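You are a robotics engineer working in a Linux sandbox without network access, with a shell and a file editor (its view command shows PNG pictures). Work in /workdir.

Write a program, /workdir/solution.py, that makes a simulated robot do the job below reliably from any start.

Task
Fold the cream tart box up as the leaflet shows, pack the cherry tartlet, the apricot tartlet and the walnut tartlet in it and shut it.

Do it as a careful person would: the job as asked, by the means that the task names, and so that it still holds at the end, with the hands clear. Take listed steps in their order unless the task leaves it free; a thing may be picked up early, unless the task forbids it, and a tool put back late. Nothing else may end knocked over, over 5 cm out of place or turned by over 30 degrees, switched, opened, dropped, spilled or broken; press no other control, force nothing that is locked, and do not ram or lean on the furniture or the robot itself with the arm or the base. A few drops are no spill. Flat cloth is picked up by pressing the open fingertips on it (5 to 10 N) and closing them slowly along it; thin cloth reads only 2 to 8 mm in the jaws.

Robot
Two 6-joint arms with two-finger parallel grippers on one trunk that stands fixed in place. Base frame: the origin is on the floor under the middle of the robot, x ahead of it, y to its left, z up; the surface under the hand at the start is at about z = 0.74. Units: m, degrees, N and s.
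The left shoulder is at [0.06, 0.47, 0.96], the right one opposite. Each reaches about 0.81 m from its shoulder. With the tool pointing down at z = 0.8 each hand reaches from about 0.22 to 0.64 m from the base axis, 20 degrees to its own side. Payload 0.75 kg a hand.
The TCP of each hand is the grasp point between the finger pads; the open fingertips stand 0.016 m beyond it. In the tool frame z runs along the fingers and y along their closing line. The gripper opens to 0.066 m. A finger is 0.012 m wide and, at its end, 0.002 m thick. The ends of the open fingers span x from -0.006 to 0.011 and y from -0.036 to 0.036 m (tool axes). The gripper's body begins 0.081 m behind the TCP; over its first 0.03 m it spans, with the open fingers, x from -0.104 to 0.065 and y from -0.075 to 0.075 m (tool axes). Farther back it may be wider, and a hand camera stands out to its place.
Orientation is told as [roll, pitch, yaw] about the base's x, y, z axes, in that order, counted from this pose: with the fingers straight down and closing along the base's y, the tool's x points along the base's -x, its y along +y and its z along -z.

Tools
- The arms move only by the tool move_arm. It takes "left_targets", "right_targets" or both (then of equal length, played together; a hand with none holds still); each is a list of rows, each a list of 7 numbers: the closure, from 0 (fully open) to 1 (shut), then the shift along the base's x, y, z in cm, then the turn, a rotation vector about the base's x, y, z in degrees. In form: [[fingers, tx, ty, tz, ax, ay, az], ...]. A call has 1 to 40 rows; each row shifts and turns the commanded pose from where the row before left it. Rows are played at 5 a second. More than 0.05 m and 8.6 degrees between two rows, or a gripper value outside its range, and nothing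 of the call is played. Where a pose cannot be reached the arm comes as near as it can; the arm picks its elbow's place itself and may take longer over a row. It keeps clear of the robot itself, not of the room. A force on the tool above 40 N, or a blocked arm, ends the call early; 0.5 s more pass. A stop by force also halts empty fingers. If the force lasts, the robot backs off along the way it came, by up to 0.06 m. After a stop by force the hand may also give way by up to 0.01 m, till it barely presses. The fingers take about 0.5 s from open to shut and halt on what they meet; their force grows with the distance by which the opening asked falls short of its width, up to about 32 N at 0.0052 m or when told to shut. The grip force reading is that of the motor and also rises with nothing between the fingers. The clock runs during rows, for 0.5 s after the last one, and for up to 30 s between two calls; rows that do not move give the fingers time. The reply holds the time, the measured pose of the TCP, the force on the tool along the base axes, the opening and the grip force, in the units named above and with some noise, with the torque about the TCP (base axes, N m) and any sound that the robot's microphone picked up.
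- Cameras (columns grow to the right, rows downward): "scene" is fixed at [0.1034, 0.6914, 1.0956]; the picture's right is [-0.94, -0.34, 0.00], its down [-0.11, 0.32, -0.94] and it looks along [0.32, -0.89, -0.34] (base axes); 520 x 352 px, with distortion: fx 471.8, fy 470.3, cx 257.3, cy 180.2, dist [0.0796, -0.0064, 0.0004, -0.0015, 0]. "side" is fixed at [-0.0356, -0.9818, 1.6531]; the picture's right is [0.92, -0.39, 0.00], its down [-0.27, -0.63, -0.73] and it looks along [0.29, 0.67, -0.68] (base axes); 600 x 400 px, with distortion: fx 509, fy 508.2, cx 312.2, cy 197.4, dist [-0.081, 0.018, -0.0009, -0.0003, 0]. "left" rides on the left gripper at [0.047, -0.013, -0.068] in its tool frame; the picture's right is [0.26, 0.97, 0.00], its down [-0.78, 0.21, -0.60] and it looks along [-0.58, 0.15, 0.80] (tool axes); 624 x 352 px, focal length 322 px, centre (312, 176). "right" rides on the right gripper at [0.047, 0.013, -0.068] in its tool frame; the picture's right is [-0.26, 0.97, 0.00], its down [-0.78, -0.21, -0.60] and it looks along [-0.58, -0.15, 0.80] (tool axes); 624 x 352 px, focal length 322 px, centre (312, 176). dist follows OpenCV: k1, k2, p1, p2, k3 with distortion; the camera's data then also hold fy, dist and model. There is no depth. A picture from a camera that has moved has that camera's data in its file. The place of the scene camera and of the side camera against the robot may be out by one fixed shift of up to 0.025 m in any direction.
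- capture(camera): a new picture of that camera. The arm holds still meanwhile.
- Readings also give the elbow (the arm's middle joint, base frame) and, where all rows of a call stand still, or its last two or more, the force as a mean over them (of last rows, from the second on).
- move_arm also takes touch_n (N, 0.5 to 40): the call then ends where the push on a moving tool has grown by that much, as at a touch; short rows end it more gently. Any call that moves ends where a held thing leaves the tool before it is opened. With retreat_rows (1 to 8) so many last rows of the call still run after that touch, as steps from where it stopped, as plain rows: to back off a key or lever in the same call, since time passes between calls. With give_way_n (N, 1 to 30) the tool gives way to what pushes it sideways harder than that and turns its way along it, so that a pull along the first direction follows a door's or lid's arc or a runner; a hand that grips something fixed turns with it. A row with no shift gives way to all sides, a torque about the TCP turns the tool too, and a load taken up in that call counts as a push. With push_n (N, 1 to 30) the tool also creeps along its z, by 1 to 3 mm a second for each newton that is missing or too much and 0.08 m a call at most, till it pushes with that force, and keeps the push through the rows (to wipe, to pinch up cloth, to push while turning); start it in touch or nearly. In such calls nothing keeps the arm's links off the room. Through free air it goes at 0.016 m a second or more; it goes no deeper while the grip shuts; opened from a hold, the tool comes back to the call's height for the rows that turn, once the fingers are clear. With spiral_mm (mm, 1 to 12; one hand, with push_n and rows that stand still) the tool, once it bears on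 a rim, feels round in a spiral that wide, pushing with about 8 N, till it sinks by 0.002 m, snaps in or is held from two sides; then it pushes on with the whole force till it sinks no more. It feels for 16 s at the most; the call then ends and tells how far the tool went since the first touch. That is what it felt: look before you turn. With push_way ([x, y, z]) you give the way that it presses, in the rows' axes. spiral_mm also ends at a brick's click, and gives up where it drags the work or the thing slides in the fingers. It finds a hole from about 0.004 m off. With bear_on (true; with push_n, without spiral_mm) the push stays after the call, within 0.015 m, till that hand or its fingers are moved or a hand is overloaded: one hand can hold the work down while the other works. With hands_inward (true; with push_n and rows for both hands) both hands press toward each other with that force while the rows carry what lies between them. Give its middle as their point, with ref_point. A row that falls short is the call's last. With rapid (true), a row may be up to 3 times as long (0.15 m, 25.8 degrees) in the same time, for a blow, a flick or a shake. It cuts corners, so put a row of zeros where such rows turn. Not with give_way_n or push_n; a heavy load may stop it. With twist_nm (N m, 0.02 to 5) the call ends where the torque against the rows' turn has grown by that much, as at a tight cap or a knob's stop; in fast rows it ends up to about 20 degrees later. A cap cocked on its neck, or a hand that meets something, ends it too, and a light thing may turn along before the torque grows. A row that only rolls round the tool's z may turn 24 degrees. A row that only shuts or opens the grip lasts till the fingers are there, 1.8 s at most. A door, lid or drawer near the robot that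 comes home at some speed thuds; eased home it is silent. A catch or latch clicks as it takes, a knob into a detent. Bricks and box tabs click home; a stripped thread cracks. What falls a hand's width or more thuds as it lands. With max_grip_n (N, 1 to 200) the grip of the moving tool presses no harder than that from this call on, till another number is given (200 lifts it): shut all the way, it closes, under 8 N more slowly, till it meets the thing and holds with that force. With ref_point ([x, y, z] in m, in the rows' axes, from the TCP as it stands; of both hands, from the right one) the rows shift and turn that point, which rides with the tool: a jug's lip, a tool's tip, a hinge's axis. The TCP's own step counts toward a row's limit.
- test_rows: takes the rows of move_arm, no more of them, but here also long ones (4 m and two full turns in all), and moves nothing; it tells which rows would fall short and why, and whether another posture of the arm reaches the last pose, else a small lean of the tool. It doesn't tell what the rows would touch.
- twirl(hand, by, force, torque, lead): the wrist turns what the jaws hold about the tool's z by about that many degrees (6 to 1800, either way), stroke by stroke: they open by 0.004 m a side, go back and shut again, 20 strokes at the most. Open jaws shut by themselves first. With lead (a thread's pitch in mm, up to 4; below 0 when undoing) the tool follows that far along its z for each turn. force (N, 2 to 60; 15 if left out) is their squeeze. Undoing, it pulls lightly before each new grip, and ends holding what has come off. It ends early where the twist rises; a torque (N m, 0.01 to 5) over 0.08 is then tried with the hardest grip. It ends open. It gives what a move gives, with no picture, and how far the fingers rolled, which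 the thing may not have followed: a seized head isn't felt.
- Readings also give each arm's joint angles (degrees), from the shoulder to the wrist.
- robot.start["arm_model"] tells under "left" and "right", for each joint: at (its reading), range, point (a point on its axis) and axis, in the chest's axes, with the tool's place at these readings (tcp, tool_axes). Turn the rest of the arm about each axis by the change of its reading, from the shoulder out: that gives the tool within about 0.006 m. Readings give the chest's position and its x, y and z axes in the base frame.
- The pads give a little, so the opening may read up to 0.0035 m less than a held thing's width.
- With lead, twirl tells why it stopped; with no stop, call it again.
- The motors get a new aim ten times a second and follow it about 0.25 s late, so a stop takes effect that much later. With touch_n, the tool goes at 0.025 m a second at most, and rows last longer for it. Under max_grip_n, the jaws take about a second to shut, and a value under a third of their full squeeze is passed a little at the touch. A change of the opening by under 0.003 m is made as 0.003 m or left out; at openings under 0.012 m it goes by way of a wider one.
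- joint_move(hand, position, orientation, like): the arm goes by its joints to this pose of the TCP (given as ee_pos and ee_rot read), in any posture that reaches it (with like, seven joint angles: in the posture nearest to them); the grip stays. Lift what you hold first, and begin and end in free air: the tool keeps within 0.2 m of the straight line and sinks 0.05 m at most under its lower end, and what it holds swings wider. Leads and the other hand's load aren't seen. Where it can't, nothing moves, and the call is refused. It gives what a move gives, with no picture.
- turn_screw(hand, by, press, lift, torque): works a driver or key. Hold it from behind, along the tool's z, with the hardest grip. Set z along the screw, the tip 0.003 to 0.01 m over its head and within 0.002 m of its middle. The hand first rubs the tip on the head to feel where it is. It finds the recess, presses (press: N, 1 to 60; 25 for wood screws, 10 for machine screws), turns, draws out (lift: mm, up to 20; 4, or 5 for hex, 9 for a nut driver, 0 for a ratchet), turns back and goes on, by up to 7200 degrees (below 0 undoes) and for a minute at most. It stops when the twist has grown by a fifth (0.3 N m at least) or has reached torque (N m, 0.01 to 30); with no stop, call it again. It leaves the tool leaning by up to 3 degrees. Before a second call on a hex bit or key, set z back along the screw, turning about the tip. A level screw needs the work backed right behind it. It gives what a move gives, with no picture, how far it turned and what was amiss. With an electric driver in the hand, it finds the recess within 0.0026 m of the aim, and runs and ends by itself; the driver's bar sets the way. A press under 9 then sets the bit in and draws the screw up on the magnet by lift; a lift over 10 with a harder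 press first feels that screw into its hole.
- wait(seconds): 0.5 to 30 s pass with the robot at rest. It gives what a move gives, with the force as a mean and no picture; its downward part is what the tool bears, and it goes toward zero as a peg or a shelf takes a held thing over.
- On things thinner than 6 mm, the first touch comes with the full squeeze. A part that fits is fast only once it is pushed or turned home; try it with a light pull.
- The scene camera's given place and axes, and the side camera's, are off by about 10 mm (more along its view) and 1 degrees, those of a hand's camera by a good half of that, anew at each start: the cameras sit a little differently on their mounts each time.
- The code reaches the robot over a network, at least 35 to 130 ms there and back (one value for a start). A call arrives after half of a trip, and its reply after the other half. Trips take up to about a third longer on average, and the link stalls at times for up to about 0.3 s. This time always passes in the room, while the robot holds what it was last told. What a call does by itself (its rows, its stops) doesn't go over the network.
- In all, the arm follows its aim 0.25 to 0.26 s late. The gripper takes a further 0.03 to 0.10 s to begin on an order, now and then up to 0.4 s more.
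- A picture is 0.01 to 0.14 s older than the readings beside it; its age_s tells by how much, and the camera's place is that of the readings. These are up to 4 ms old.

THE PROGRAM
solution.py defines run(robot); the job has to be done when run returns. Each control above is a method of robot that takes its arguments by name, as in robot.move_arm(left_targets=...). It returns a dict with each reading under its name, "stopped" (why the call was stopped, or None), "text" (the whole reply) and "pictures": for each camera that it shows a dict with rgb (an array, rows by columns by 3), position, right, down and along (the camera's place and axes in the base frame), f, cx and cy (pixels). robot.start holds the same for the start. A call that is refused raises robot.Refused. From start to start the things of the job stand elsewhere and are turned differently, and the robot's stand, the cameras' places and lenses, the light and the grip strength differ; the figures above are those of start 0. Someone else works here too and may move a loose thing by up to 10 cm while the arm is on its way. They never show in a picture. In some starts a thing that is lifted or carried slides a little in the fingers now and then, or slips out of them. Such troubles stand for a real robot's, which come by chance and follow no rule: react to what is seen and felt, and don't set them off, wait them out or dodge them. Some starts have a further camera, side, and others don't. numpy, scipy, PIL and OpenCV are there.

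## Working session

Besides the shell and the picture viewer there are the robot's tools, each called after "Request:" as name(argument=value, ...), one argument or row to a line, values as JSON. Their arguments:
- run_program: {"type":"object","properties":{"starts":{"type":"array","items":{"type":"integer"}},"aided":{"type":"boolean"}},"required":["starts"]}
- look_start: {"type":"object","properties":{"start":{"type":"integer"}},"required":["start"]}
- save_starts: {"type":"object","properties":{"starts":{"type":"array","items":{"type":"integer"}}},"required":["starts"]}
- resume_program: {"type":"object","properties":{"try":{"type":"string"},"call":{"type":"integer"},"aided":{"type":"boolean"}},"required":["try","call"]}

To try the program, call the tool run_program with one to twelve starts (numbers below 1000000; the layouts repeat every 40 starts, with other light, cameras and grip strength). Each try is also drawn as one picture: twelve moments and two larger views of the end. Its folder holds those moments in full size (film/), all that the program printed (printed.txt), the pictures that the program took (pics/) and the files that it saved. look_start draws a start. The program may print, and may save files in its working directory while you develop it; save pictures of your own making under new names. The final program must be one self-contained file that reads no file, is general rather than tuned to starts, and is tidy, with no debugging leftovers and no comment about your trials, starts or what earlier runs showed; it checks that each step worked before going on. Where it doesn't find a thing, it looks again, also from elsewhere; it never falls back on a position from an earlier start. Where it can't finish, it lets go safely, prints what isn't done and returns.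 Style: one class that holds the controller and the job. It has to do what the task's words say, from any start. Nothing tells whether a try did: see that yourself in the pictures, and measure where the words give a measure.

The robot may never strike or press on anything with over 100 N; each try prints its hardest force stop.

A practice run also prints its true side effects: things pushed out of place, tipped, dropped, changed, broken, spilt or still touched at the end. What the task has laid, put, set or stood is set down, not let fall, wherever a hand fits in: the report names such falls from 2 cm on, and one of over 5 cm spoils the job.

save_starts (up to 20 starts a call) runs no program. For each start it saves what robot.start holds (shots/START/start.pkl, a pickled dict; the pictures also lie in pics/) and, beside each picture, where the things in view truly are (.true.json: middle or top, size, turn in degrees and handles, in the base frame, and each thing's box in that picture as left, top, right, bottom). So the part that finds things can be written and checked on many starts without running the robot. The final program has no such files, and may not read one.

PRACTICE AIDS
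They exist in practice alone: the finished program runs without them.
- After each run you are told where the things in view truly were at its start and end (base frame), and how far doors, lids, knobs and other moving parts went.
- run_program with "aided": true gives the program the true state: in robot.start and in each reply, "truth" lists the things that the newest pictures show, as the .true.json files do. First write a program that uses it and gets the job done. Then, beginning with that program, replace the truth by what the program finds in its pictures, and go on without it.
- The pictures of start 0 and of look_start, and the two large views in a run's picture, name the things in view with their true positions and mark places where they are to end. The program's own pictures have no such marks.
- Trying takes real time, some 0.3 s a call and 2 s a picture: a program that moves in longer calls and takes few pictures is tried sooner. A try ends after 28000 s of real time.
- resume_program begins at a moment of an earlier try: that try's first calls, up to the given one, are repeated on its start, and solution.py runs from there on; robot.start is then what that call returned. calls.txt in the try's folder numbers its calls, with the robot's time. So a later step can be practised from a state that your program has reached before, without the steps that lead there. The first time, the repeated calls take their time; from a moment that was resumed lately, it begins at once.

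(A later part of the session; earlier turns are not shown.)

View /workdir/v/a.png

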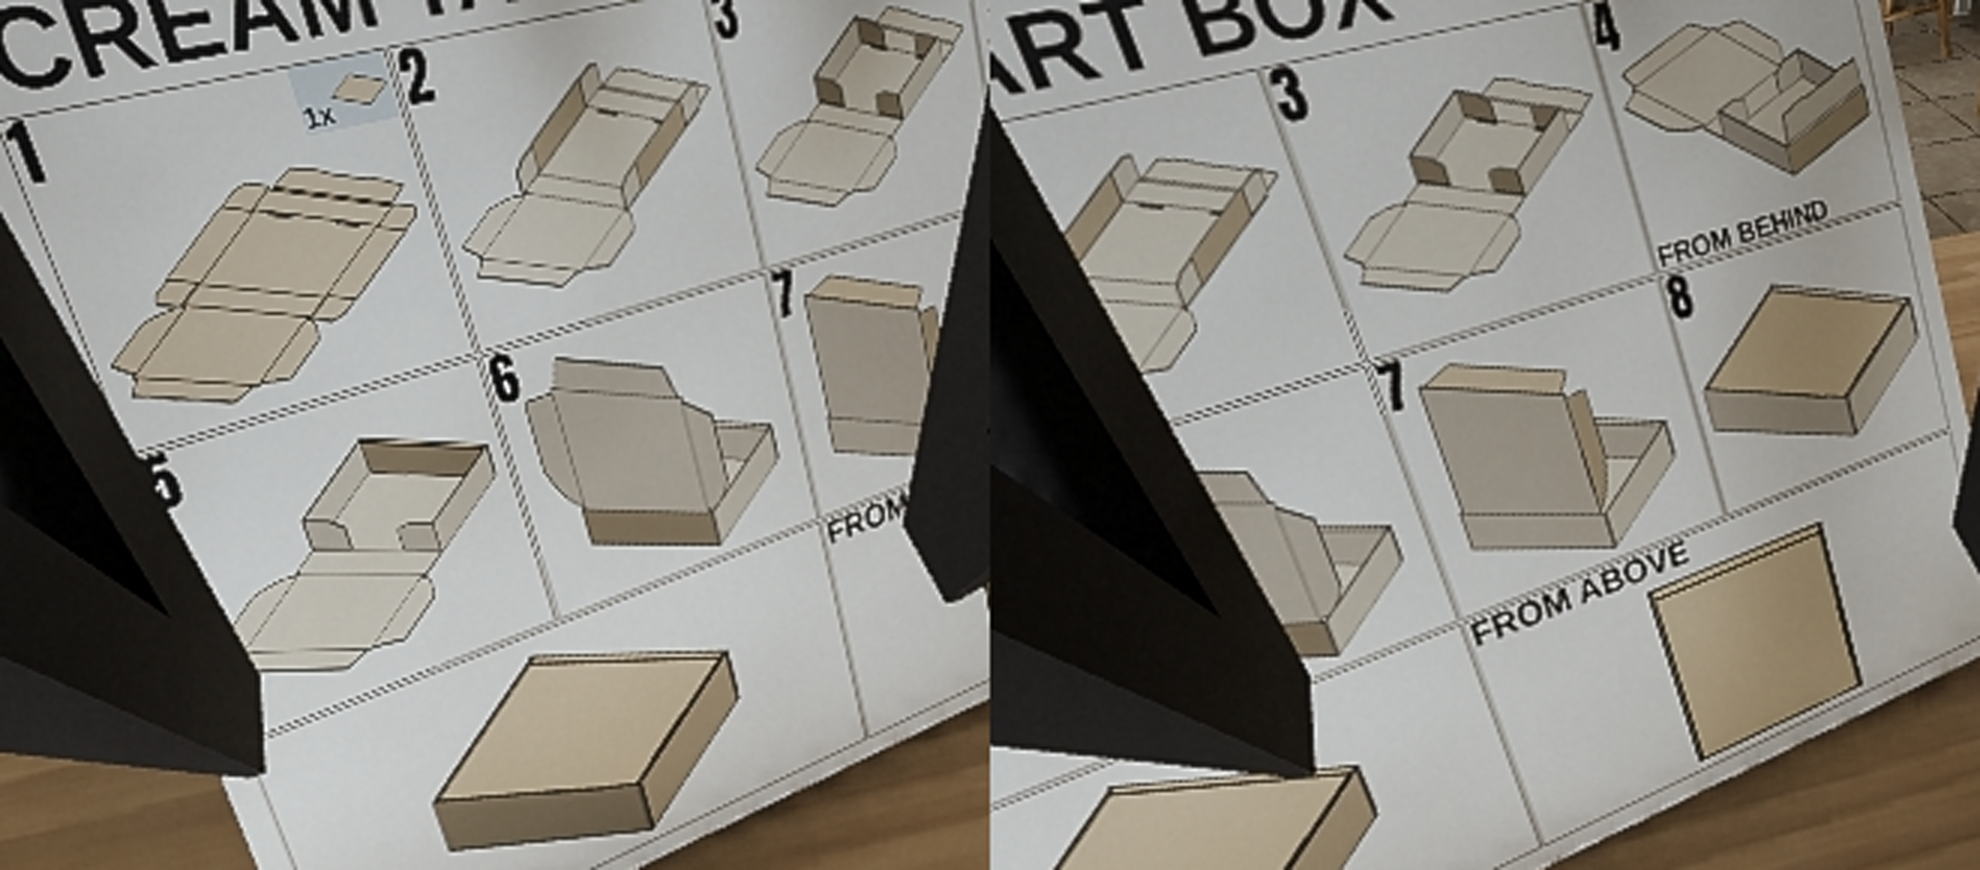

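View /workdir/v/b.png

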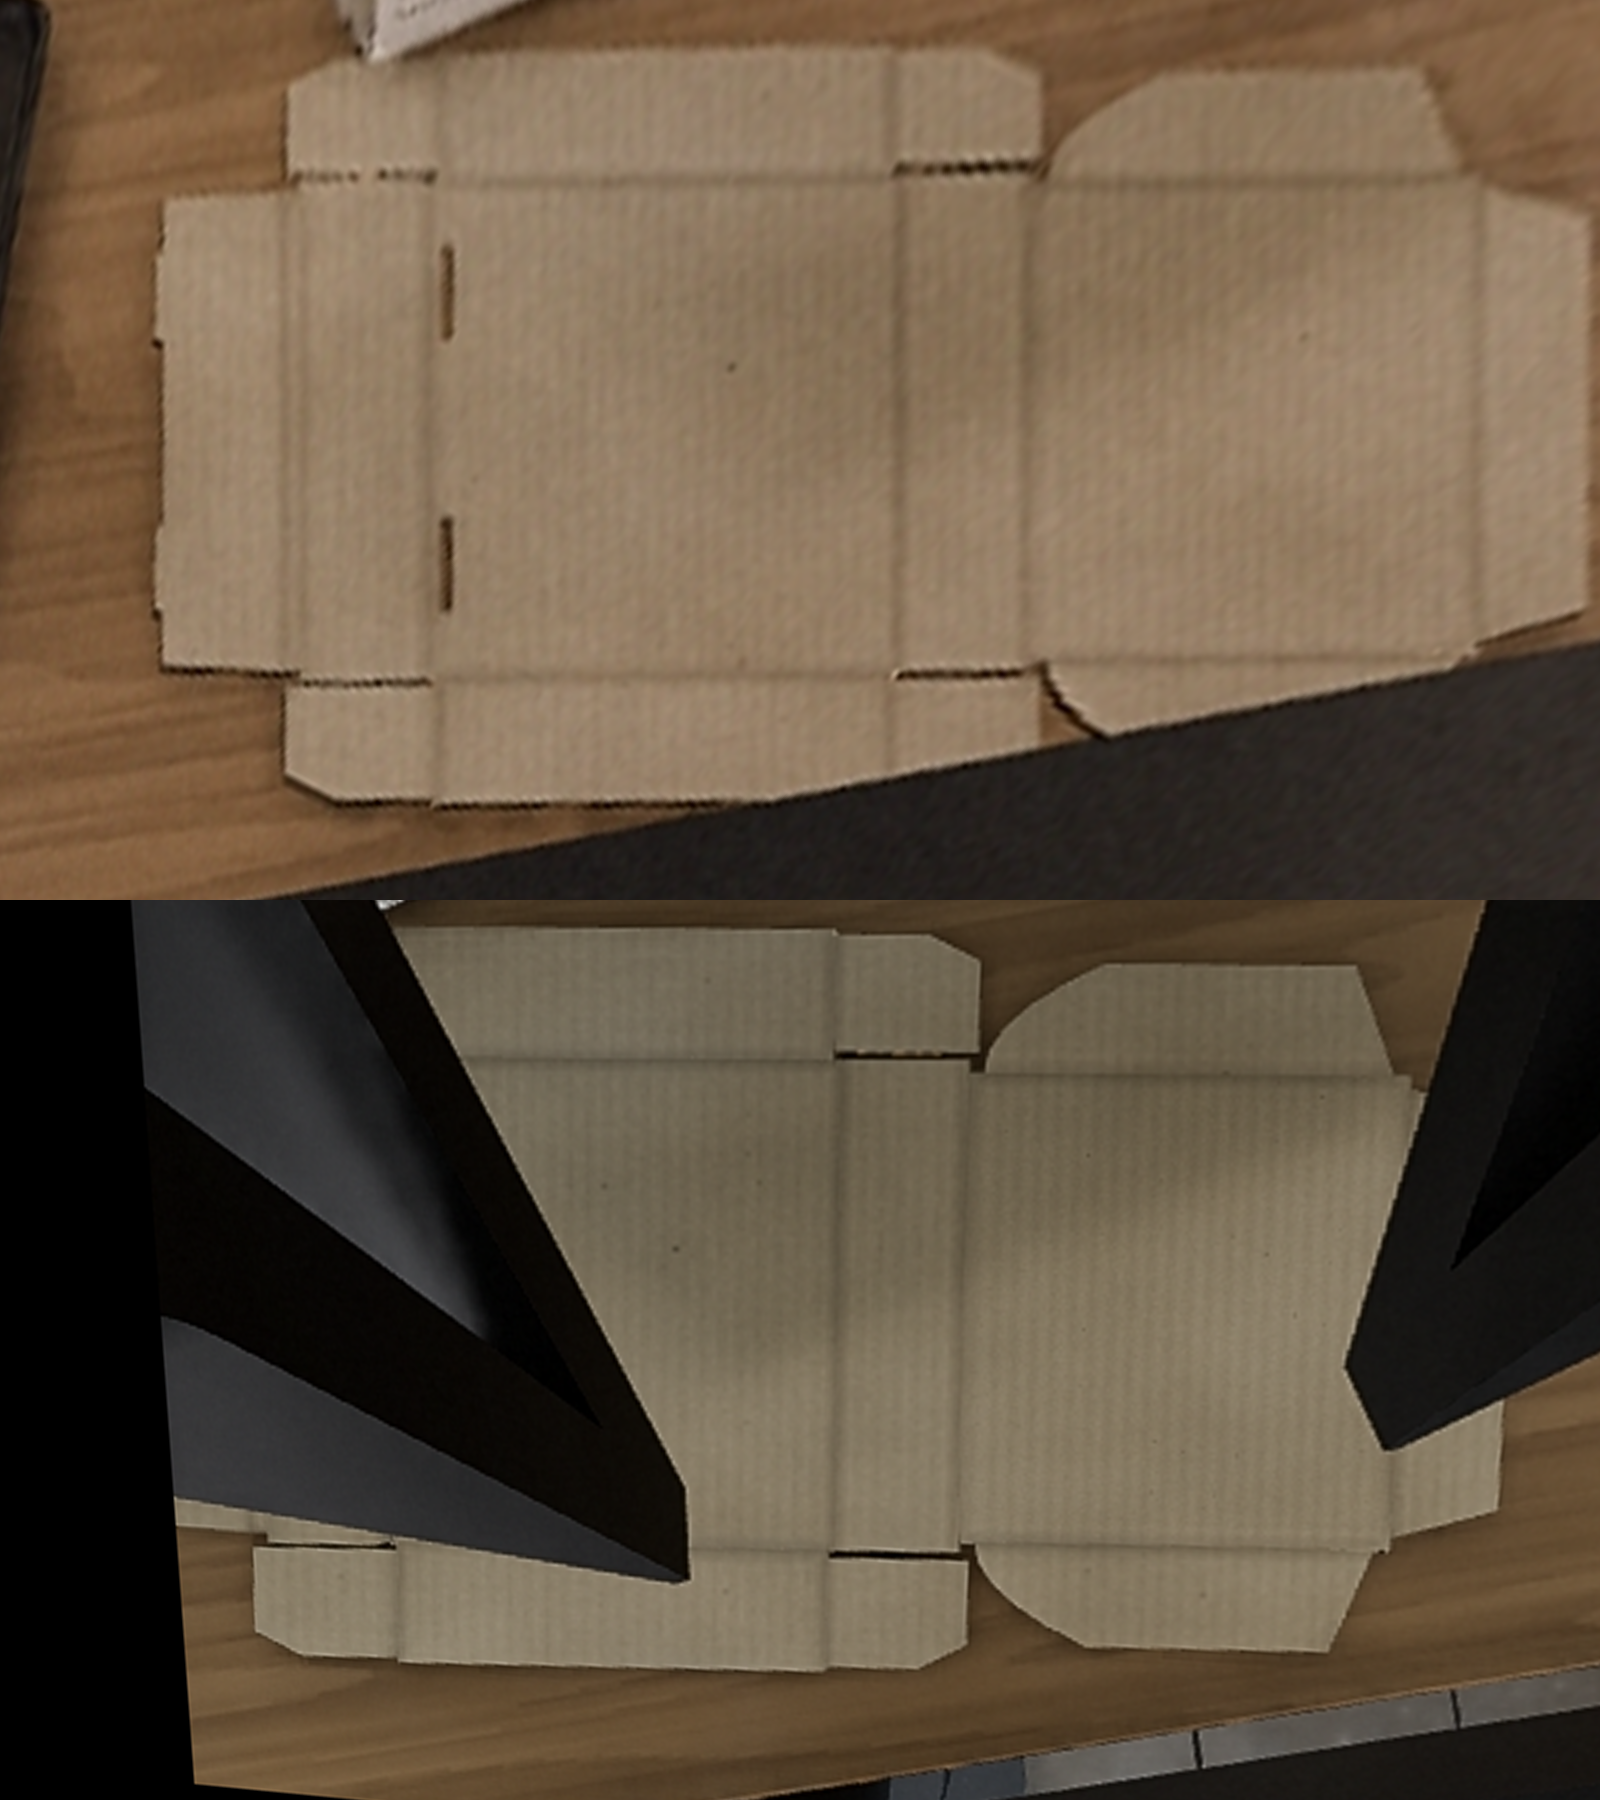

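```bash
cd /workdir && cat > dev/truthgeo.py <<'E'
import json,glob,numpy as np
acc={}
poses={}
for s in range(40):
    T={}
    for f in glob.glob(f'/workdir/shots/{s}/pics/*.true.json'):
        for t in json.load(open(f))['things']: T[t['name']]=t
    b=T['cream tart box']; c=np.array(b['centre'][:2])
    f=np.array(T['cream tart box inner wall']['centre'][:2]) if 'cream tart box inner wall' in T else np.array(T['cream tart box front wall']['centre'][:2])
    k=np.array(T['cream tart box back wall']['centre'][:2])
    v=(f-k)/np.linalg.norm(f-k); u=np.array([v[1],-v[0]])
    poses[s]=dict(c=c.tolist(),yaw=float(np.degrees(np.arctan2(u[1],u[0]))),tarts=[T[n+' tartlet']['centre'] for n in('cherry','apricot','walnut')])
    for n,t in T.items():
        if 'pivot' in t:
            q=lambda p:[(np.array(p[:2])-c)@u,(np.array(p[:2])-c)@v]
            acc.setdefault(n,[]).append(q(t['pivot'])+q(t['centre'])+(q(t['handles'][0]) if 'handles' in t else [0,0]))
for n,a in acc.items(): print(n[15:],len(a),(1000*np.mean(a,0)).round(1))
json.dump(poses,open('/workdir/dev/poses.json','w'))
print(np.round([p['yaw'] for p in poses.values()]))
E
python3 dev/truthgeo.py; python3 - <<'E'
import numpy as np
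c=np.array([0.391,-0.0613]);a=np.radians(-10.5);u=np.array([np.cos(a),np.sin(a)]);v=np.array([-u[1],u[0]])
for n,p in dict(flapc=[0.33,-0.391],flaph=[0.328,-0.404],flapp=[0.334,-0.37],lidc=[0.35,-0.285],lidp=[0.366,-0.2],rwc=[0.238,-0.268],rwp=[0.258,-0.269],lwp=[0.441,-0.302],lwc=[0.46,-0.309]).items(): print(n,(1000*np.array([(p-c)@u,(p-c)@v])).round(1))
E
```

```text
right side 40 [-9.760e+01  1.000e-01 -1.228e+02  0.000e+00  0.000e+00  0.000e+00]
right front ear 39 [-123.3   88.3 -122.5  117.6 -118.3  140.3]
front wall 40 [-1.000e-01  9.160e+01 -1.000e-01  1.169e+02  0.000e+00  0.000e+00]
wall top 40 [-1.000e-01  1.416e+02 -1.000e-01  1.453e+02  0.000e+00  0.000e+00]
inner wall 38 [-1.000e-01  1.485e+02 -0.000e+00  1.731e+02 -0.000e+00  1.898e+02]
back wall 40 [   0.   -91.7   -0.  -116.7    0.     0. ]
left side 39 [9.740e+01 1.000e-01 1.226e+02 1.000e-01 0.000e+00 0.000e+00]
left front ear 30 [123.2  88.3 122.5 117.5 112.4 140.3]
left back ear 36 [ 123.2  -88.1  122.5 -116.2  112.5 -137.7]
lid 12 [ 1.000e-01 -1.416e+02 -1.000e-01 -2.282e+02  0.000e+00  0.000e+00]
right back ear 38 [-123.3  -88.1 -122.4 -116.1 -118.2 -137.6]
right lid wing 10 [ -93.1 -228.2 -112.5 -231.3 -127.1 -242.9]
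[-26.  -3. -28.  15.   2.   2.  -2.   8. -11.   6.  14.  19.  -4.  -7.
   2. -13.   4. -14.  -6. -17. -12.   7.  -2. -11.  14.  -1.  -3.  -0.
 -16.  -6.  -0.  16. -11.  11.  -1.  10. -10. -10.  -5. -14.]
flapc [ 1.000e-01 -3.353e+02]
flaph [   0.5 -348.4]
flapp [ 2.000e-01 -3.139e+02]
lidc [   0.5 -227.4]
lidp [   0.7 -140.9]
rwc [-112.8 -231.1]
rwp [ -92.9 -228.5]
lwp [  93.  -227.6]
lwc [ 113. -231.]
```

```bash
cd /workdir && python3 -c "
import importlib
for m in 'numpy scipy cv2 PIL matplotlib mujoco numba sklearn torch skimage'.split():
    try: print(m, importlib.import_module(m).__version__)
    except Exception as e: print(m,'no')
"; which gcc g++ cc
cat > dev/lib0.py <<'E'
import numpy as np, cv2, time, pickle
from scipy.spatial.transform import Rotation as Rot
np.set_printoptions(suppress=True,linewidth=200,precision=4)
R0=np.diag([-1.,1,-1])
HANDS=('left','right')
def rpy(r): return Rot.from_euler('xyz',r,degrees=True).as_matrix()@R0
def rot(axis,deg): return Rot.from_rotvec(np.radians(deg)*np.asarray(axis,float)/np.linalg.norm(axis)).as_matrix()
def rvec(R): return Rot.from_matrix(R).as_rotvec()
JI=[0,1,3,4,5,6]
class Arm:
    def __init__(s,m,chest=(0,0,0.96)):
        s.at=np.radians(np.array(m['at'])[JI]); s.lim=np.radians(np.array(m['range'])[JI])
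        s.pt=np.array(m['point'])[JI]+chest; s.ax=np.array(m['axis'])[JI]; s.ax/=np.linalg.norm(s.ax,axis=1)[:,None]
        s.tcp=np.array(m['tcp'])+chest; s.R=Rot.from_matrix(np.array(m['tool_axes']).T).as_matrix()
    def fk(s,q):
        Rs=Rot.from_rotvec(s.ax*(q-s.at)[:,None]).as_matrix()
        R=np.eye(3); t=np.zeros(3); P=np.zeros((6,3)); A=np.zeros((6,3))
        for i in range(6):
            P[i]=R@s.pt[i]+t; A[i]=R@s.ax[i]
            t=t+R@(s.pt[i]-Rs[i]@s.pt[i]); R=R@Rs[i]
        p=R@s.tcp+t
        return p,R@s.R,np.vstack([np.cross(A,p-P).T,A.T]),P
    def ik(s,p,R,q,n=40):
        q=q.copy(); W=np.array([1,1,1,.2,.2,.2])
        for i in range(n):
            a,B,J,_=s.fk(q); e=np.r_[p-a,rvec(R@B.T)]*W
            if np.linalg.norm(e)<1e-5: break
            J=J*W[:,None]; d=np.linalg.solve(J.T@J+1e-5*np.eye(6),J.T@e)
            q=np.clip(q+d*min(1,0.4/np.abs(d).max()),s.lim[:,0],s.lim[:,1])
        return q,np.linalg.norm(e)
class C:
    def __init__(s,robot):
        s.r=robot; s.last=robot.start; s.log=[]; s.n=0
        s.arm={h:Arm(robot.start['arm_model'][h]) for h in HANDS} if 'arm_model' in robot.start else None
        s.p={h:np.array(s.last[h+'_ee_pos']) for h in HANDS}
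        s.R={h:rpy(s.last[h+'_ee_rot']) for h in HANDS}
        s.g={'left':0,'right':0}; s.T={}; s.note(robot.start,'start',{})
    def note(s,L,name,kw):
        for t in L.get('truth',[]): s.T[t['name'].replace('cream tart box ','')]=t
        s.log.append(dict(n=s.n,name=name,kw=kw,L={k:v for k,v in L.items() if k!='pictures'},p=dict(s.p),R=dict(s.R),g=dict(s.g)))
    def call(s,name,**kw):
        L=getattr(s.r,name)(**kw); s.n+=1
        if 'clock' in L: s.last=L
        s.note(L,name,kw); return L
    def save(s): pickle.dump(s.log,open('log.pkl','wb'))
    def q(s,h): return np.radians(np.array(s.last[h+'_joint angles'])[JI])
    def pos(s,h): return np.array(s.last[h+'_ee_pos'])
    def ori(s,h): return rpy(s.last[h+'_ee_rot'])
    def cap(s,cam): return s.call('capture',camera=cam)['pictures'][cam]
    def ang(s): return {k:t['now'] for k,t in s.T.items() if 'now' in t and abs(t['now'])>0.5}
    def box(s):
        b=s.T['cream tart box']; a=np.radians(b['yaw']-180)
        for k,sg in(('front wall',1),('back wall',-1)):
            if k in s.T and 0: pass
        u=np.array([np.cos(a),np.sin(a),0]); return np.array([*b['centre'][:2],0.74]),np.array([u,[-u[1],u[0],0],[0,0,1]]).T
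    def rep(s,h,tag=''):
        L=s.last
        b=s.T.get('cream tart box',{})
        print(s.n,tag,h[0],'p',(1000*s.pos(h)).round(1),'err',(1000*(s.pos(h)-s.p[h])).round(1),'rerr',np.degrees(rvec(s.ori(h)@s.R[h].T)).round(1),'F',L[h+'_contact_force'],'gap',round(1000*L[h+'_finger_gap'],1),L[h+'_grasp_force'],L['stopped'] or '',L['clock'],b.get('centre'),b.get('yaw'),b.get('tilt'),s.ang())
    def path(s,h,poses,hold=0,tag='',**kw):
        rows=[]
        for p,R,g in poses:
            rows.append([float(g),*map(float,100*(p-s.p[h])),*map(float,np.degrees(rvec(R@s.R[h].T)))])
            s.p[h],s.R[h],s.g[h]=np.array(p),R,g
        rows+=[[float(s.g[h]),0,0,0,0,0,0]]*hold
        for i in range(0,len(rows),40):
            L=s.call('move_arm',**{h+'_targets':rows[i:i+40]},**kw)
            if L['stopped']: break
        s.rep(h,tag)
        return L
    def go(s,h,p=None,R=None,g=None,step=0.03,astep=7,n=1,**kw):
        p=s.p[h] if p is None else np.array(p,float); R=s.R[h] if R is None else R; g=s.g[h] if g is None else g
        d=p-s.p[h]; w=rvec(R@s.R[h].T)
        n=max(n,int(np.ceil(max(np.linalg.norm(d)/step,np.degrees(np.linalg.norm(w))/astep))))
        return s.path(h,[(s.p[h]+d*k/n,Rot.from_rotvec(w*k/n).as_matrix()@s.R[h],s.g[h]+(g-s.g[h])*k/n) for k in range(1,n+1)],**kw)
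    def reach(s,h,p,R):
        q,e=s.arm[h].ik(np.array(p),R,s.q(h)); return e<1e-4 and q[2]>np.radians(18)
E
cat dev/lib0.py > solution.py; cat >> solution.py <<'E'
def run(robot):
    c=C(robot); o,B=c.box()
    rng=np.random.default_rng(1)
    c.go('left',[0.3,0.38,1.0],rpy([0,0,0]))
    def tour(h,N,cen):
        k=0
        while k<N:
            yaw=rng.uniform(-100,100) if h=='right' else rng.uniform(-120,60)
            lean=rng.uniform(-25,25,2)+(np.array([0,0]) if h=='right' else np.array([-20,-10]))
            R=rot([1,0,0],lean[0])@rot([0,1,0],lean[1])@rpy([0,0,yaw])
            tgt=o+B@np.array([rng.uniform(-.08,.08),rng.uniform(*cen),0])
            al=R@np.array([-.58,0,.8])
            if al[2]>-0.7: continue
            cam=tgt-al*rng.uniform(0.22,0.33)
            p=cam-R@np.array([.047,0,-.068])
            if p[2]<0.83 or p[0]<0.27 or p[0]>o[0]+0.06 or not c.reach(h,p,R): continue
            q,_=c.arm[h].ik(p,R,c.q(h))
            if abs(q[3])>1.2 or q[4]<0.5: continue
            c.go(h,p,R,g=(k%3==2)*1.0,hold=2); c.cap(h); k+=1
    tour('right',14,(-0.2,0.12))
    c.go('right',[0.3,-0.38,1.0],rpy([0,0,0]))
    tour('left',10,(0.05,0.15))
    c.save()
E
```

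```text
numpy 2.3.5
scipy 1.16.1
cv2 4.12.0
PIL 12.3.0
matplotlib no
mujoco 3.10.0
numba no
sklearn no
torch no
skimage nowhich: no gcc in (/usr/local/sbin:/usr/local/bin:/usr/sbin:/usr/bin:/sbin:/bin)
which: no g++ in (/usr/local/sbin:/usr/local/bin:/usr/sbin:/usr/bin:/sbin:/bin)
which: no cc in (/usr/local/sbin:/usr/local/bin:/usr/sbin:/usr/bin:/sbin:/bin)
```

Request:
run_program(
  starts=[8,6,19],
  aided=true,
)

```text
start 8: the program ran to its end; ended at 76 s after 50 calls; force stops 0; side effects: none; picture: runs/004_start8/film.png
truly, at the start (base frame, m): cream tart box middle [0.391, -0.061, 0.741], turned 169.0 degrees; cherry tartlet middle [0.416, 0.274, 0.754], turned -110.0 degrees; cream tart box inside top [0.391, -0.063, 0.743], turned 169.0 degrees; apricot tartlet middle [0.492, 0.242, 0.754], turned -70.0 degrees; walnut tartlet middle [0.567, 0.21, 0.754], turned -30.0 degrees; cream tart box right side middle [0.271, -0.039, 0.741], turned to 0.0 degrees (shut 90.0, open 0.0); cream tart box back wall middle [0.37, -0.176, 0.741], turned to -0.0 degrees (shut 90.0, open 0.0); black baking tray middle [0.492, 0.242, 0.746], turned -110.0 degrees; cream tart box right back ear middle [0.25, -0.153, 0.741], turned to 0.0 degrees (shut 90.0, open 0.0); cream tart box inner wall middle [0.423, 0.109, 0.741], turned to 0.0 degrees (shut 90.0, open 0.0); cream tart box front wall middle [0.413, 0.054, 0.741], turned to -0.0 degrees (shut 90.0, open 0.0); cream tart box right front ear middle [0.292, 0.077, 0.741], turned to -0.0 degrees (shut 90.0, open 0.0); cream tart box left side middle [0.512, -0.083, 0.741], turned to 0.0 degrees (shut 90.0, open 0.0); cream tart box wall top middle [0.418, 0.082, 0.741], turned to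 -0.0 degrees (shut 90.0, open 0.0); cream tart box left back ear middle [0.491, -0.198, 0.741], turned to 0.0 degrees (shut 90.0, open 0.0); cream tart box lid middle [0.35, -0.285, 0.741], turned to 0.0 degrees (shut 90.0, open 0.0)
truly, at the end (base frame, m): cream tart box middle [0.391, -0.061, 0.741], turned 169.0 degrees; cherry tartlet middle [0.416, 0.274, 0.754], turned -110.0 degrees; cream tart box inside top [0.391, -0.063, 0.743], turned 169.0 degrees; apricot tartlet middle [0.492, 0.242, 0.754], turned -70.0 degrees; walnut tartlet middle [0.567, 0.21, 0.754], turned -30.0 degrees; cream tart box right side middle [0.271, -0.039, 0.741], turned to 0.0 degrees (shut 90.0, open 0.0); cream tart box right front ear middle [0.292, 0.077, 0.741], turned to -0.0 degrees (shut 90.0, open 0.0); cream tart box right back ear middle [0.25, -0.153, 0.741], turned to 0.0 degrees (shut 90.0, open 0.0); cream tart box front wall middle [0.413, 0.054, 0.741], turned to -0.0 degrees (shut 90.0, open 0.0); cream tart box back wall middle [0.37, -0.176, 0.741], turned to -0.0 degrees (shut 90.0, open 0.0); cream tart box wall top middle [0.418, 0.082, 0.741], turned to -0.0 degrees (shut 90.0, open 0.0); cream tart box inner wall middle [0.423, 0.109, 0.741], turned to 0.0 degrees (shut 90.0, open 0.0); cream tart box lid flap middle [0.33, -0.391, 0.741], turned to 0.0 degrees (shut 90.0, open 0.0); cream tart box left side middle [0.512, -0.083, 0.741], turned to 0.0 degrees (shut 90.0, open 0.0); cream tart box lid middle [0.35, -0.285, 0.741], turned to 0.0 degrees (shut 90.0, open 0.0); cream tart box right lid wing middle [0.238, -0.268, 0.741], turned to 0.0 degrees (shut 90.0, open 0.0)
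truly, parts that move: cream tart box right side turns from 90 (shut) to 0 (open) degrees: 0 at the start, 0 to 0 on the way, 0 at the end; cream tart box back wall turns from 90 (shut) to 0 (open) degrees: -0 at the start, -0 to -0 on the way, -0 at the end; cream tart box right back ear turns from 90 (shut) to 0 (open) degrees: 0 at the start, 0 to 0 on the way, 0 at the end; cream tart box inner wall turns from 90 (shut) to 0 (open) degrees: 0 at the start, 0 to 0 on the way, 0 at the end; cream tart box front wall turns from 90 (shut) to 0 (open) degrees: -0 at the start, -0 to -0 on the way, -0 at the end; cream tart box right front ear turns from 90 (shut) to 0 (open) degrees: -0 at the start, -0 to -0 on the way, -0 at the end; cream tart box left side turns from 90 (shut) to 0 (open) degrees: 0 at the start, 0 to 0 on the way, 0 at the end; cream tart box wall top turns from 90 (shut) to 0 (open) degrees: -0 at the start, -0 to -0 on the way, -0 at the end
0.1  23.9 [0.391, -0.061, 0.741] 169.0 0 {}
18  r p [ 370.1 -129.9  892.6] err [-1.7 -0.1 -2.7] rerr [ 0.1  0.8 -0.7] F [0.6, 1.5, -1.3] gap 0.0 25.9  27.8 [0.391, -0.061, 0.741] 169.0 0 {}
20  r p [374.9 -30.3 922.5] err [-0.8 -3.7 -1.1] rerr [-1.3 -0.6 -0.6] F [-4.1, -6.4, -1.1] gap 65.9 0.0  31.0 [0.391, -0.061, 0.741] 169.0 0 {}
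22  r p [ 274.3 -189.3  921.6] err [ 0.3 -1.1  1.2] rerr [ 0.   0.  -0.8] F [2.5, 4.3, -1.2] gap 65.9 0.0  34.0 [0.391, -0.061, 0.741] 169.0 0 {}
24  r p [ 301.6 -204.6  912.8] err [-5.2 -2.5  3.4] rerr [ 0.3  0.8 -0.2] F [-4.1, -3.9, -1.7] gap 0.0 25.9  36.4 [0.391, -0.061, 0.741] 169.0 0 {}
26  r p [285.2  98.6 857.4] err [ 2.7 -7.3 -3.7] rerr [-1.7 -0.9 -0.7] F [-1.2, -8.3, 0.9] gap 65.5 0.0  40.8 [0.391, -0.061, 0.741] 169.0 0 {}
28  r p [ 394.6 -285.7  912.4] err [-4.  -1.   3.8] rerr [ 0.5  2.  -0.8] F [-5.4, -1.8, -0.6] gap 65.5 0.1  45.6 [0.391, -0.061, 0.741] 169.0 0 {}
30  r p [ 298.8 -379.3 1005.8] err [-1.2  0.7  5.8] rerr [ 1.2 -0.4  0.6] F [2.6, 1.5, 1.5] gap 65.5 0.0  48.4 [0.391, -0.061, 0.741] 169.0 0 {}
31  l p [291.5  40.3 869.7] err [-0.6  5.9  0.1] rerr [ 1.4 -0.6 -0. ] F [-2.4, 5.2, 0.1] gap 65.9 0.1  52.0 [0.391, -0.061, 0.741] 169.0 0 {}
33  l p [395.6 119.7 943.8] err [-2.2  0.6 -1.1] rerr [-0.2  0.6  0.4] F [-6.0, 5.2, -1.5] gap 65.9 0.0  55.2 [0.391, -0.061, 0.741] 169.0 0 {}
35  l p [279.7  14.2 886.8] err [ 0.4  1.2 -8.2] rerr [ 1.8 -0.   0.1] F [3.9, -4.2, -1.2] gap 0.0 25.3  58.8 [0.391, -0.061, 0.741] 169.0 0 {}
37  l p [285.5  15.9 925.9] err [-3.6  1.8 -1.8] rerr [ 1.5 -0.5 -0.2] F [-3.4, 4.7, -0.3] gap 65.9 0.1  60.2 [0.391, -0.061, 0.741] 169.0 0 {}
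39  l p [413.4  98.  884.2] err [-2.6  1.  -1.3] rerr [1.1 0.  0.6] F [-5.5, 2.8, 0.5] gap 65.9 0.2  62.4 [0.391, -0.061, 0.741] 169.0 0 {}
41  l p [313.3 -11.4 858.8] err [-0.1  3.4 -1.2] rerr [ 1.6 -0.8 -0.3] F [-4.6, 8.0, 0.2] gap 0.0 24.3  64.6 [0.391, -0.061, 0.741] 169.0 0 {}
43  l p [308.3   1.  892.5] err [  0.2   0.7 -13.2] rerr [ 2.6 -0.2  0. ] F [4.9, -7.6, -0.7] gap 65.9 0.2  66.2 [0.391, -0.061, 0.741] 169.0 0 {}
45  l p [342.7 132.7 852.2] err [-1.7 -2.6 -4.1] rerr [0.2 0.9 0.2] F [3.9, -4.2, -1.5] gap 65.9 0.0  70.0 [0.391, -0.061, 0.741] 169.0 0 {}
47  l p [412.   51.4 936.7] err [-2.9 -1.9 -2.1] rerr [ 1.6 -0.4 -0.1] F [-1.7, 1.9, 0.2] gap 0.0 25.8  73.8 [0.391, -0.061, 0.741] 169.0 0 {}
49  l p [285.8 -35.9 900.2] err [-2.1 -2.  -0.2] rerr [ 1.4 -0.4 -0.4] F [-4.8, 10.3, -1.0] gap 65.9 0.0  76.0 [0.391, -0.061, 0.741] 169.0 0 {}

start 6: the program ran to its end; ended at 87 s after 50 calls; force stops 0; side effects: none; picture: runs/004_start6/film.png
truly, at the start (base frame, m): cream tart box middle [0.347, -0.028, 0.741], turned 178.0 degrees; cherry tartlet middle [0.421, 0.378, 0.754], turned 125.0 degrees; cream tart box inside top [0.347, -0.03, 0.743], turned 178.0 degrees; apricot tartlet middle [0.351, 0.335, 0.754], turned 165.0 degrees; walnut tartlet middle [0.282, 0.291, 0.754], turned -155.0 degrees; cream tart box right side middle [0.224, -0.023, 0.741], turned to 0.0 degrees (shut 90.0, open 0.0); cream tart box right front ear middle [0.229, 0.094, 0.741], turned to -0.0 degrees (shut 90.0, open 0.0); cream tart box front wall middle [0.352, 0.088, 0.741], turned to -0.0 degrees (shut 90.0, open 0.0); cream tart box wall top middle [0.353, 0.117, 0.741], turned to -0.0 degrees (shut 90.0, open 0.0); cream tart box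 inner wall middle [0.354, 0.145, 0.741], turned to 0.0 degrees (shut 90.0, open 0.0); cream tart box right back ear middle [0.22, -0.139, 0.741], turned to 0.0 degrees (shut 90.0, open 0.0); cream tart box back wall middle [0.342, -0.145, 0.741], turned to -0.0 degrees (shut 90.0, open 0.0); cream tart box left side middle [0.469, -0.034, 0.741], turned to 0.0 degrees (shut 90.0, open 0.0); cream tart box left front ear middle [0.474, 0.084, 0.741], turned to -0.0 degrees (shut 90.0, open 0.0); cream tart box left back ear middle [0.464, -0.15, 0.741], turned to 0.0 degrees (shut 90.0, open 0.0); black baking tray middle [0.351, 0.335, 0.746], turned 125.0 degrees
truly, at the end (base frame, m): cream tart box middle [0.347, -0.028, 0.741], turned 178.0 degrees; cherry tartlet middle [0.421, 0.378, 0.754], turned 125.0 degrees; cream tart box inside top [0.347, -0.03, 0.743], turned 178.0 degrees; apricot tartlet middle [0.351, 0.335, 0.754], turned 165.0 degrees; walnut tartlet middle [0.282, 0.291, 0.754], turned -155.0 degrees; cream tart box wall top middle [0.353, 0.117, 0.741], turned to -0.0 degrees (shut 90.0, open 0.0); cream tart box front wall middle [0.352, 0.088, 0.741], turned to -0.0 degrees (shut 90.0, open 0.0); cream tart box inner wall middle [0.354, 0.145, 0.741], turned to 0.0 degrees (shut 90.0, open 0.0); cream tart box left front ear middle [0.474, 0.084, 0.741], turned to -0.0 degrees (shut 90.0, open 0.0); cream tart box right front ear middle [0.229, 0.094, 0.741], turned to -0.0 degrees (shut 90.0, open 0.0); cream tart box left side middle [0.469, -0.034, 0.741], turned to 0.0 degrees (shut 90.0, open 0.0); cream tart box right side middle [0.224, -0.023, 0.741], turned to 0.0 degrees (shut 90.0, open 0.0); black baking tray middle [0.351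, 0.335, 0.746], turned 125.0 degrees; cream tart box lid flap middle [0.333, -0.363, 0.741], turned to 0.0 degrees (shut 90.0, open 0.0); cream tart box back wall middle [0.342, -0.145, 0.741], turned to -0.0 degrees (shut 90.0, open 0.0); cream tart box lid middle [0.337, -0.256, 0.741], turned to 0.0 degrees (shut 90.0, open 0.0)
truly, parts that move: cream tart box right side turns from 90 (shut) to 0 (open) degrees: 0 at the start, 0 to 0 on the way, 0 at the end; cream tart box right front ear turns from 90 (shut) to 0 (open) degrees: -0 at the start, -0 to -0 on the way, -0 at the end; cream tart box front wall turns from 90 (shut) to 0 (open) degrees: -0 at the start, -0 to -0 on the way, -0 at the end; cream tart box wall top turns from 90 (shut) to 0 (open) degrees: -0 at the start, -0 to -0 on the way, -0 at the end; cream tart box inner wall turns from 90 (shut) to 0 (open) degrees: 0 at the start, 0 to 0 on the way, 0 at the end; cream tart box right back ear turns from 90 (shut) to 0 (open) degrees: 0 at the start, 0 to 0 on the way, 0 at the end; cream tart box back wall turns from 90 (shut) to 0 (open) degrees: -0 at the start, -0 to -0 on the way, -0 at the end; cream tart box left side turns from 90 (shut) to 0 (open) degrees: 0 at the start, 0 to 0 on the way, 0 at the end
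0.7 -0.6] F [-4.5, -8.1, -0.9] gap 66.0 0.0  26.0 [0.347, -0.028, 0.741] 178.0 0 {}
18  r p [ 295.5 -315.4  847.8] err [0.  3.1 7.6] rerr [ 0.1  2.3 -0.4] F [4.3, 3.1, -1.6] gap 0.0 22.1  31.6 [0.347, -0.028, 0.741] 178.0 0 {}
20  r p [300.7 -74.  933.5] err [ 2.7 -3.   3.8] rerr [ 0.4  0.1 -0.3] F [-3.3, -7.2, -1.0] gap 65.7 0.1  35.3 [0.347, -0.028, 0.741] 178.0 0 {}
22  r p [366.  -30.5 873.4] err [-1.4 -1.7  1.6] rerr [-1.8 -0.6  0.6] F [-6.0, -8.9, -0.1] gap 65.7 0.1  38.9 [0.347, -0.028, 0.741] 178.0 0 {}
24  r p [ 279.7 -317.5  860.8] err [0.2 0.9 7.7] rerr [0.  2.4 0. ] F [3.2, 3.4, -1.8] gap 0.0 22.0  45.2 [0.347, -0.028, 0.741] 178.0 0 {}
26  r p [336.2 -48.5 866. ] err [ 0.5 -3.3  3.6] rerr [0.1 1.6 0.1] F [-3.0, -6.6, 0.6] gap 66.0 0.0  48.2 [0.347, -0.028, 0.741] 178.0 0 {}
28  r p [289.4  17.6 865.4] err [ 3.1 -1.9 -2.1] rerr [-1.  -1.  -0.4] F [3.4, 6.1, 0.5] gap 66.0 0.0  52.7 [0.347, -0.028, 0.741] 178.0 0 {}
30  r p [ 301.8 -377.1 1006.6] err [1.8 2.9 6.6] rerr [ 0.8  0.1 -0.5] F [2.5, 2.2, 0.1] gap 66.0 0.0  56.5 [0.347, -0.028, 0.741] 178.0 0 {}
31  l p [288.6 102.9 872. ] err [-1.8  6.9 -1.7] rerr [1.7 0.2 1. ] F [-1.9, 4.1, 0.3] gap 66.0 0.0  59.7 [0.347, -0.028, 0.741] 178.0 0 {}
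33  l p [313.9 187.9 908.1] err [-0.7  1.1 -4.2] rerr [1.3 0.4 0.2] F [3.2, -3.0, -1.3] gap 66.0 0.1  61.5 [0.347, -0.028, 0.741] 178.0 0 {}
35  l p [342.2 131.9 851.2] err [-3.1  6.3 -1.3] rerr [0.5 0.3 1.2] F [-3.8, 2.9, 1.1] gap 0.0 20.7  64.2 [0.347, -0.028, 0.741] 178.0 0 {}
37  l p [285.3  45.2 906. ] err [-1.4  5.8 -3.1] rerr [ 1.5 -0.4 -0.1] F [-3.1, 5.0, -1.0] gap 66.0 0.0  66.6 [0.347, -0.028, 0.741] 178.0 0 {}
39  l p [340.6  -8.8 891.4] err [-4.6  3.5 -4.9] rerr [ 1.6 -0.3 -0.7] F [-6.7, 9.1, -1.2] gap 66.0 0.2  68.3 [0.347, -0.028, 0.741] 178.0 0 {}
41  l p [373.1 150.8 935.8] err [-1.9 -0.4 -7.3] rerr [2.2 1.2 0.3] F [3.7, -2.6, 0.0] gap 0.0 21.6  70.9 [0.347, -0.028, 0.741] 178.0 0 {}
43  l p [285.   91.6 854.4] err [-3.3  5.4 -1.3] rerr [ 1.1 -0.4  0.2] F [-1.5, 3.3, 0.5] gap 65.7 0.0  73.9 [0.347, -0.028, 0.741] 178.0 0 {}
45  l p [325.2 203.5 868.6] err [-3.7  1.3 -5.3] rerr [0.  1.4 0.3] F [3.4, -2.7, -1.0] gap 65.7 0.0  78.2 [0.347, -0.028, 0.741] 178.0 0 {}
47  l p [368.8  11.4 902.6] err [-0.1  4.2 -5.1] rerr [1.9 0.  0. ] F [-5.9, 8.4, -0.7] gap 0.0 20.4  83.4 [0.347, -0.028, 0.741] 178.0 0 {}
49  l p [358.1 110.8 866.7] err [ -4.    0.6 -11.9] rerr [1.3 0.4 0.3] F [4.4, -4.6, -1.5] gap 66.0 0.0  86.5 [0.347, -0.028, 0.741] 178.0 0 {}

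start 19: the program ran to its end; ended at 95 s after 50 calls; force stops 0; side effects: none; picture: runs/004_start19/film.png
truly, at the start (base frame, m): cream tart box middle [0.338, -0.055, 0.741], turned 163.0 degrees; cherry tartlet middle [0.49, 0.313, 0.754], turned 113.0 degrees; cream tart box inside top [0.337, -0.056, 0.743], turned 163.0 degrees; apricot tartlet middle [0.413, 0.284, 0.754], turned 153.0 degrees; walnut tartlet middle [0.336, 0.255, 0.754], turned -167.0 degrees; cream tart box right side middle [0.221, -0.019, 0.741], turned to 0.0 degrees (shut 90.0, open 0.0); cream tart box front wall middle [0.372, 0.057, 0.741], turned to -0.0 degrees (shut 90.0, open 0.0); cream tart box right front ear middle [0.255, 0.093, 0.741], turned to -0.0 degrees (shut 90.0, open 0.0); cream tart box back wall middle [0.304, -0.167, 0.741], turned to -0.0 degrees (shut 90.0, open 0.0); cream tart box right back ear middle [0.187, -0.13, 0.741], turned to 0.0 degrees (shut 90.0, open 0.0); cream tart box wall top middle [0.38, 0.084, 0.741], turned to -0.0 degrees (shut 90.0, open 0.0); cream tart box inner wall middle [0.388, 0.111, 0.741], turned to 0.0 degrees (shut 90.0, open 0.0); cream tart box left side middle [0.455, -0.091, 0.741], turned to 0.0 degrees (shut 90.0, open 0.0); cream tart box left front ear middle [0.489, 0.022, 0.741], turned to -0.0 degrees (shut 90.0, open 0.0); cream tart box left back ear middle [0.421, -0.202, 0.741], turned to 0.0 degrees (shut 90.0, open 0.0); black baking tray middle [0.413, 0.284, 0.746], turned 113.0 degrees
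truly, at the end (base frame, m): cream tart box middle [0.338, -0.055, 0.741], turned 163.0 degrees; cherry tartlet middle [0.49, 0.313, 0.754], turned 113.0 degrees; cream tart box inside top [0.337, -0.056, 0.743], turned 163.0 degrees; apricot tartlet middle [0.413, 0.284, 0.754], turned 153.0 degrees; walnut tartlet middle [0.336, 0.255, 0.754], turned -167.0 degrees; cream tart box inner wall middle [0.388, 0.111, 0.741], turned to 0.0 degrees (shut 90.0, open 0.0); cream tart box wall top middle [0.38, 0.084, 0.741], turned to -0.0 degrees (shut 90.0, open 0.0); cream tart box front wall middle [0.372, 0.057, 0.741], turned to -0.0 degrees (shut 90.0, open 0.0); cream tart box right front ear middle [0.255, 0.093, 0.741], turned to -0.0 degrees (shut 90.0, open 0.0); black baking tray middle [0.413, 0.284, 0.746], turned 113.0 degrees; cream tart box left front ear middle [0.489, 0.022, 0.741], turned to -0.0 degrees (shut 90.0, open 0.0); cream tart box lid flap middle [0.24, -0.376, 0.741], turned to 0.0 degrees (shut 90.0, open 0.0); cream tart box right side middle [0.221, -0.019, 0.741], turned to 0.0 degrees (shut 90.0, open 0.0); cream tart box left lid wing middle [0.378, -0.309, 0.741], turned to 0.0 degrees (shut 90.0, open 0.0); cream tart box lid middle [0.271, -0.273, 0.741], turned to 0.0 degrees (shut 90.0, open 0.0); cream tart box left side middle [0.455, -0.091, 0.741], turned to 0.0 degrees (shut 90.0, open 0.0)
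truly, parts that move: cream tart box right side turns from 90 (shut) to 0 (open) degrees: 0 at the start, 0 to 0 on the way, 0 at the end; cream tart box front wall turns from 90 (shut) to 0 (open) degrees: -0 at the start, -0 to -0 on the way, -0 at the end; cream tart box right front ear turns from 90 (shut) to 0 (open) degrees: -0 at the start, -0 to -0 on the way, -0 at the end; cream tart box back wall turns from 90 (shut) to 0 (open) degrees: -0 at the start, -0 to -0 on the way, -0 at the end; cream tart box right back ear turns from 90 (shut) to 0 (open) degrees: 0 at the start, 0 to 0 on the way, 0 at the end; cream tart box wall top turns from 90 (shut) to 0 (open) degrees: -0 at the start, -0 to -0 on the way, -0 at the end; cream tart box inner wall turns from 90 (shut) to 0 (open) degrees: 0 at the start, 0 to 0 on the way, 0 at the end; cream tart box left side turns from 90 (shut) to 0 (open) degrees: 0 at the start, 0 to 0 on the way, 0 at the end
.7, -5.0, 0.7] gap 65.9 0.0  34.7 [0.338, -0.055, 0.741] 163.0 0 {}
18  r p [302.9   2.5 942.8] err [ 3.6 -2.   2.9] rerr [ 0.1 -0.2 -0.8] F [-6.6, -10.3, -2.6] gap 0.0 25.9  38.9 [0.338, -0.055, 0.741] 163.0 0 {}
20  r p [340.2 -43.7 847.5] err [ 4.4 -0.9  5.5] rerr [-1.3 -1.   0.1] F [1.0, 1.4, 1.5] gap 65.9 0.1  42.6 [0.338, -0.055, 0.741] 163.0 0 {}
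22  r p [ 273.  -113.4  930.9] err [1.  1.5 1.2] rerr [-0.2  0.   0.1] F [2.7, 6.6, -0.1] gap 65.9 0.0  45.8 [0.338, -0.055, 0.741] 163.0 0 {}
24  r p [324.4 -56.1 876.5] err [-2.3 -0.5  4.7] rerr [-1.9 -0.4  1.1] F [-4.4, -7.4, -0.8] gap 0.0 26.3  49.4 [0.338, -0.055, 0.741] 163.0 0 {}
26  r p [337.2 -87.7 860.3] err [ 2.8 -0.5 -2.1] rerr [-0.4  1.8 -0.6] F [4.1, 6.2, -1.7] gap 65.9 0.1  54.9 [0.338, -0.055, 0.741] 163.0 0 {}
28  r p [273.7  -7.3 870.4] err [ 3.2 -1.8  2.9] rerr [-1.3 -0.7  0.3] F [0.4, -0.3, 0.7] gap 65.9 0.1  59.4 [0.338, -0.055, 0.741] 163.0 0 {}
30  r p [ 303.4 -378.4 1007.9] err [3.4 1.6 7.9] rerr [ 1.   0.1 -0.3] F [4.3, 2.3, 1.2] gap 65.9 0.1  62.8 [0.338, -0.055, 0.741] 163.0 0 {}
31  l p [297.7  69.3 871.9] err [-4.2  4.4 -1.8] rerr [ 1.3 -0.1  0.8] F [-4.1, 2.9, 1.7] gap 65.9 0.1  66.2 [0.338, -0.055, 0.741] 163.0 0 {}
33  l p [337.1 140.7 907.3] err [-3.  -0.1 -5. ] rerr [ 1.3 -0.   0.6] F [3.8, -2.9, -1.3] gap 65.9 0.0  68.0 [0.338, -0.055, 0.741] 163.0 0 {}
35  l p [350.7  85.2 852.7] err [-1.7  4.4  0.2] rerr [0.2 0.3 1.1] F [-4.2, 4.7, 0.1] gap 0.0 25.1  70.6 [0.338, -0.055, 0.741] 163.0 0 {}
37  l p [293.9   0.8 907.2] err [-1.5  4.3 -1.9] rerr [ 1.  -0.7  0.1] F [-3.2, 6.7, 0.5] gap 65.9 0.0  73.1 [0.338, -0.055, 0.741] 163.0 0 {}
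39  l p [299.8  44.6 848.5] err [-3.3  1.6 -7.2] rerr [ 1.1 -0.1  0.2] F [3.0, -5.0, -0.6] gap 65.9 0.1  74.7 [0.338, -0.055, 0.741] 163.0 0 {}
41  l p [353.2 182.4 868.5] err [-3.  -0.4 -5.4] rerr [-0.  2. -0.] F [4.5, -3.7, -2.2] gap 0.0 23.9  79.0 [0.338, -0.055, 0.741] 163.0 0 {}
43  l p [369.   64.5 875.9] err [-3.2  4.7 -2.7] rerr [ 0.1 -0.   0.1] F [-4.8, 6.3, -0.9] gap 65.9 0.0  82.4 [0.338, -0.055, 0.741] 163.0 0 {}
45  l p [335.  186.4 916.8] err [-1.7 -0.9 -4.8] rerr [-0.1  1.7  0.2] F [5.3, -4.3, -0.7] gap 65.9 0.1  85.5 [0.338, -0.055, 0.741] 163.0 0 {}
47  l p [314.6   8.1 899.3] err [ 0.9  2.8 -4. ] rerr [ 1.5 -0.7 -0.2] F [-3.5, 5.6, -0.2] gap 0.0 25.7  90.4 [0.338, -0.055, 0.741] 163.0 0 {}
49  l p [385.8 142.  900.3] err [-1.5 -0.6 -7.6] rerr [0.5 1.5 0. ] F [4.1, -4.6, -1.3] gap 65.9 0.0  95.0 [0.338, -0.055, 0.741] 163.0 0 {}
```

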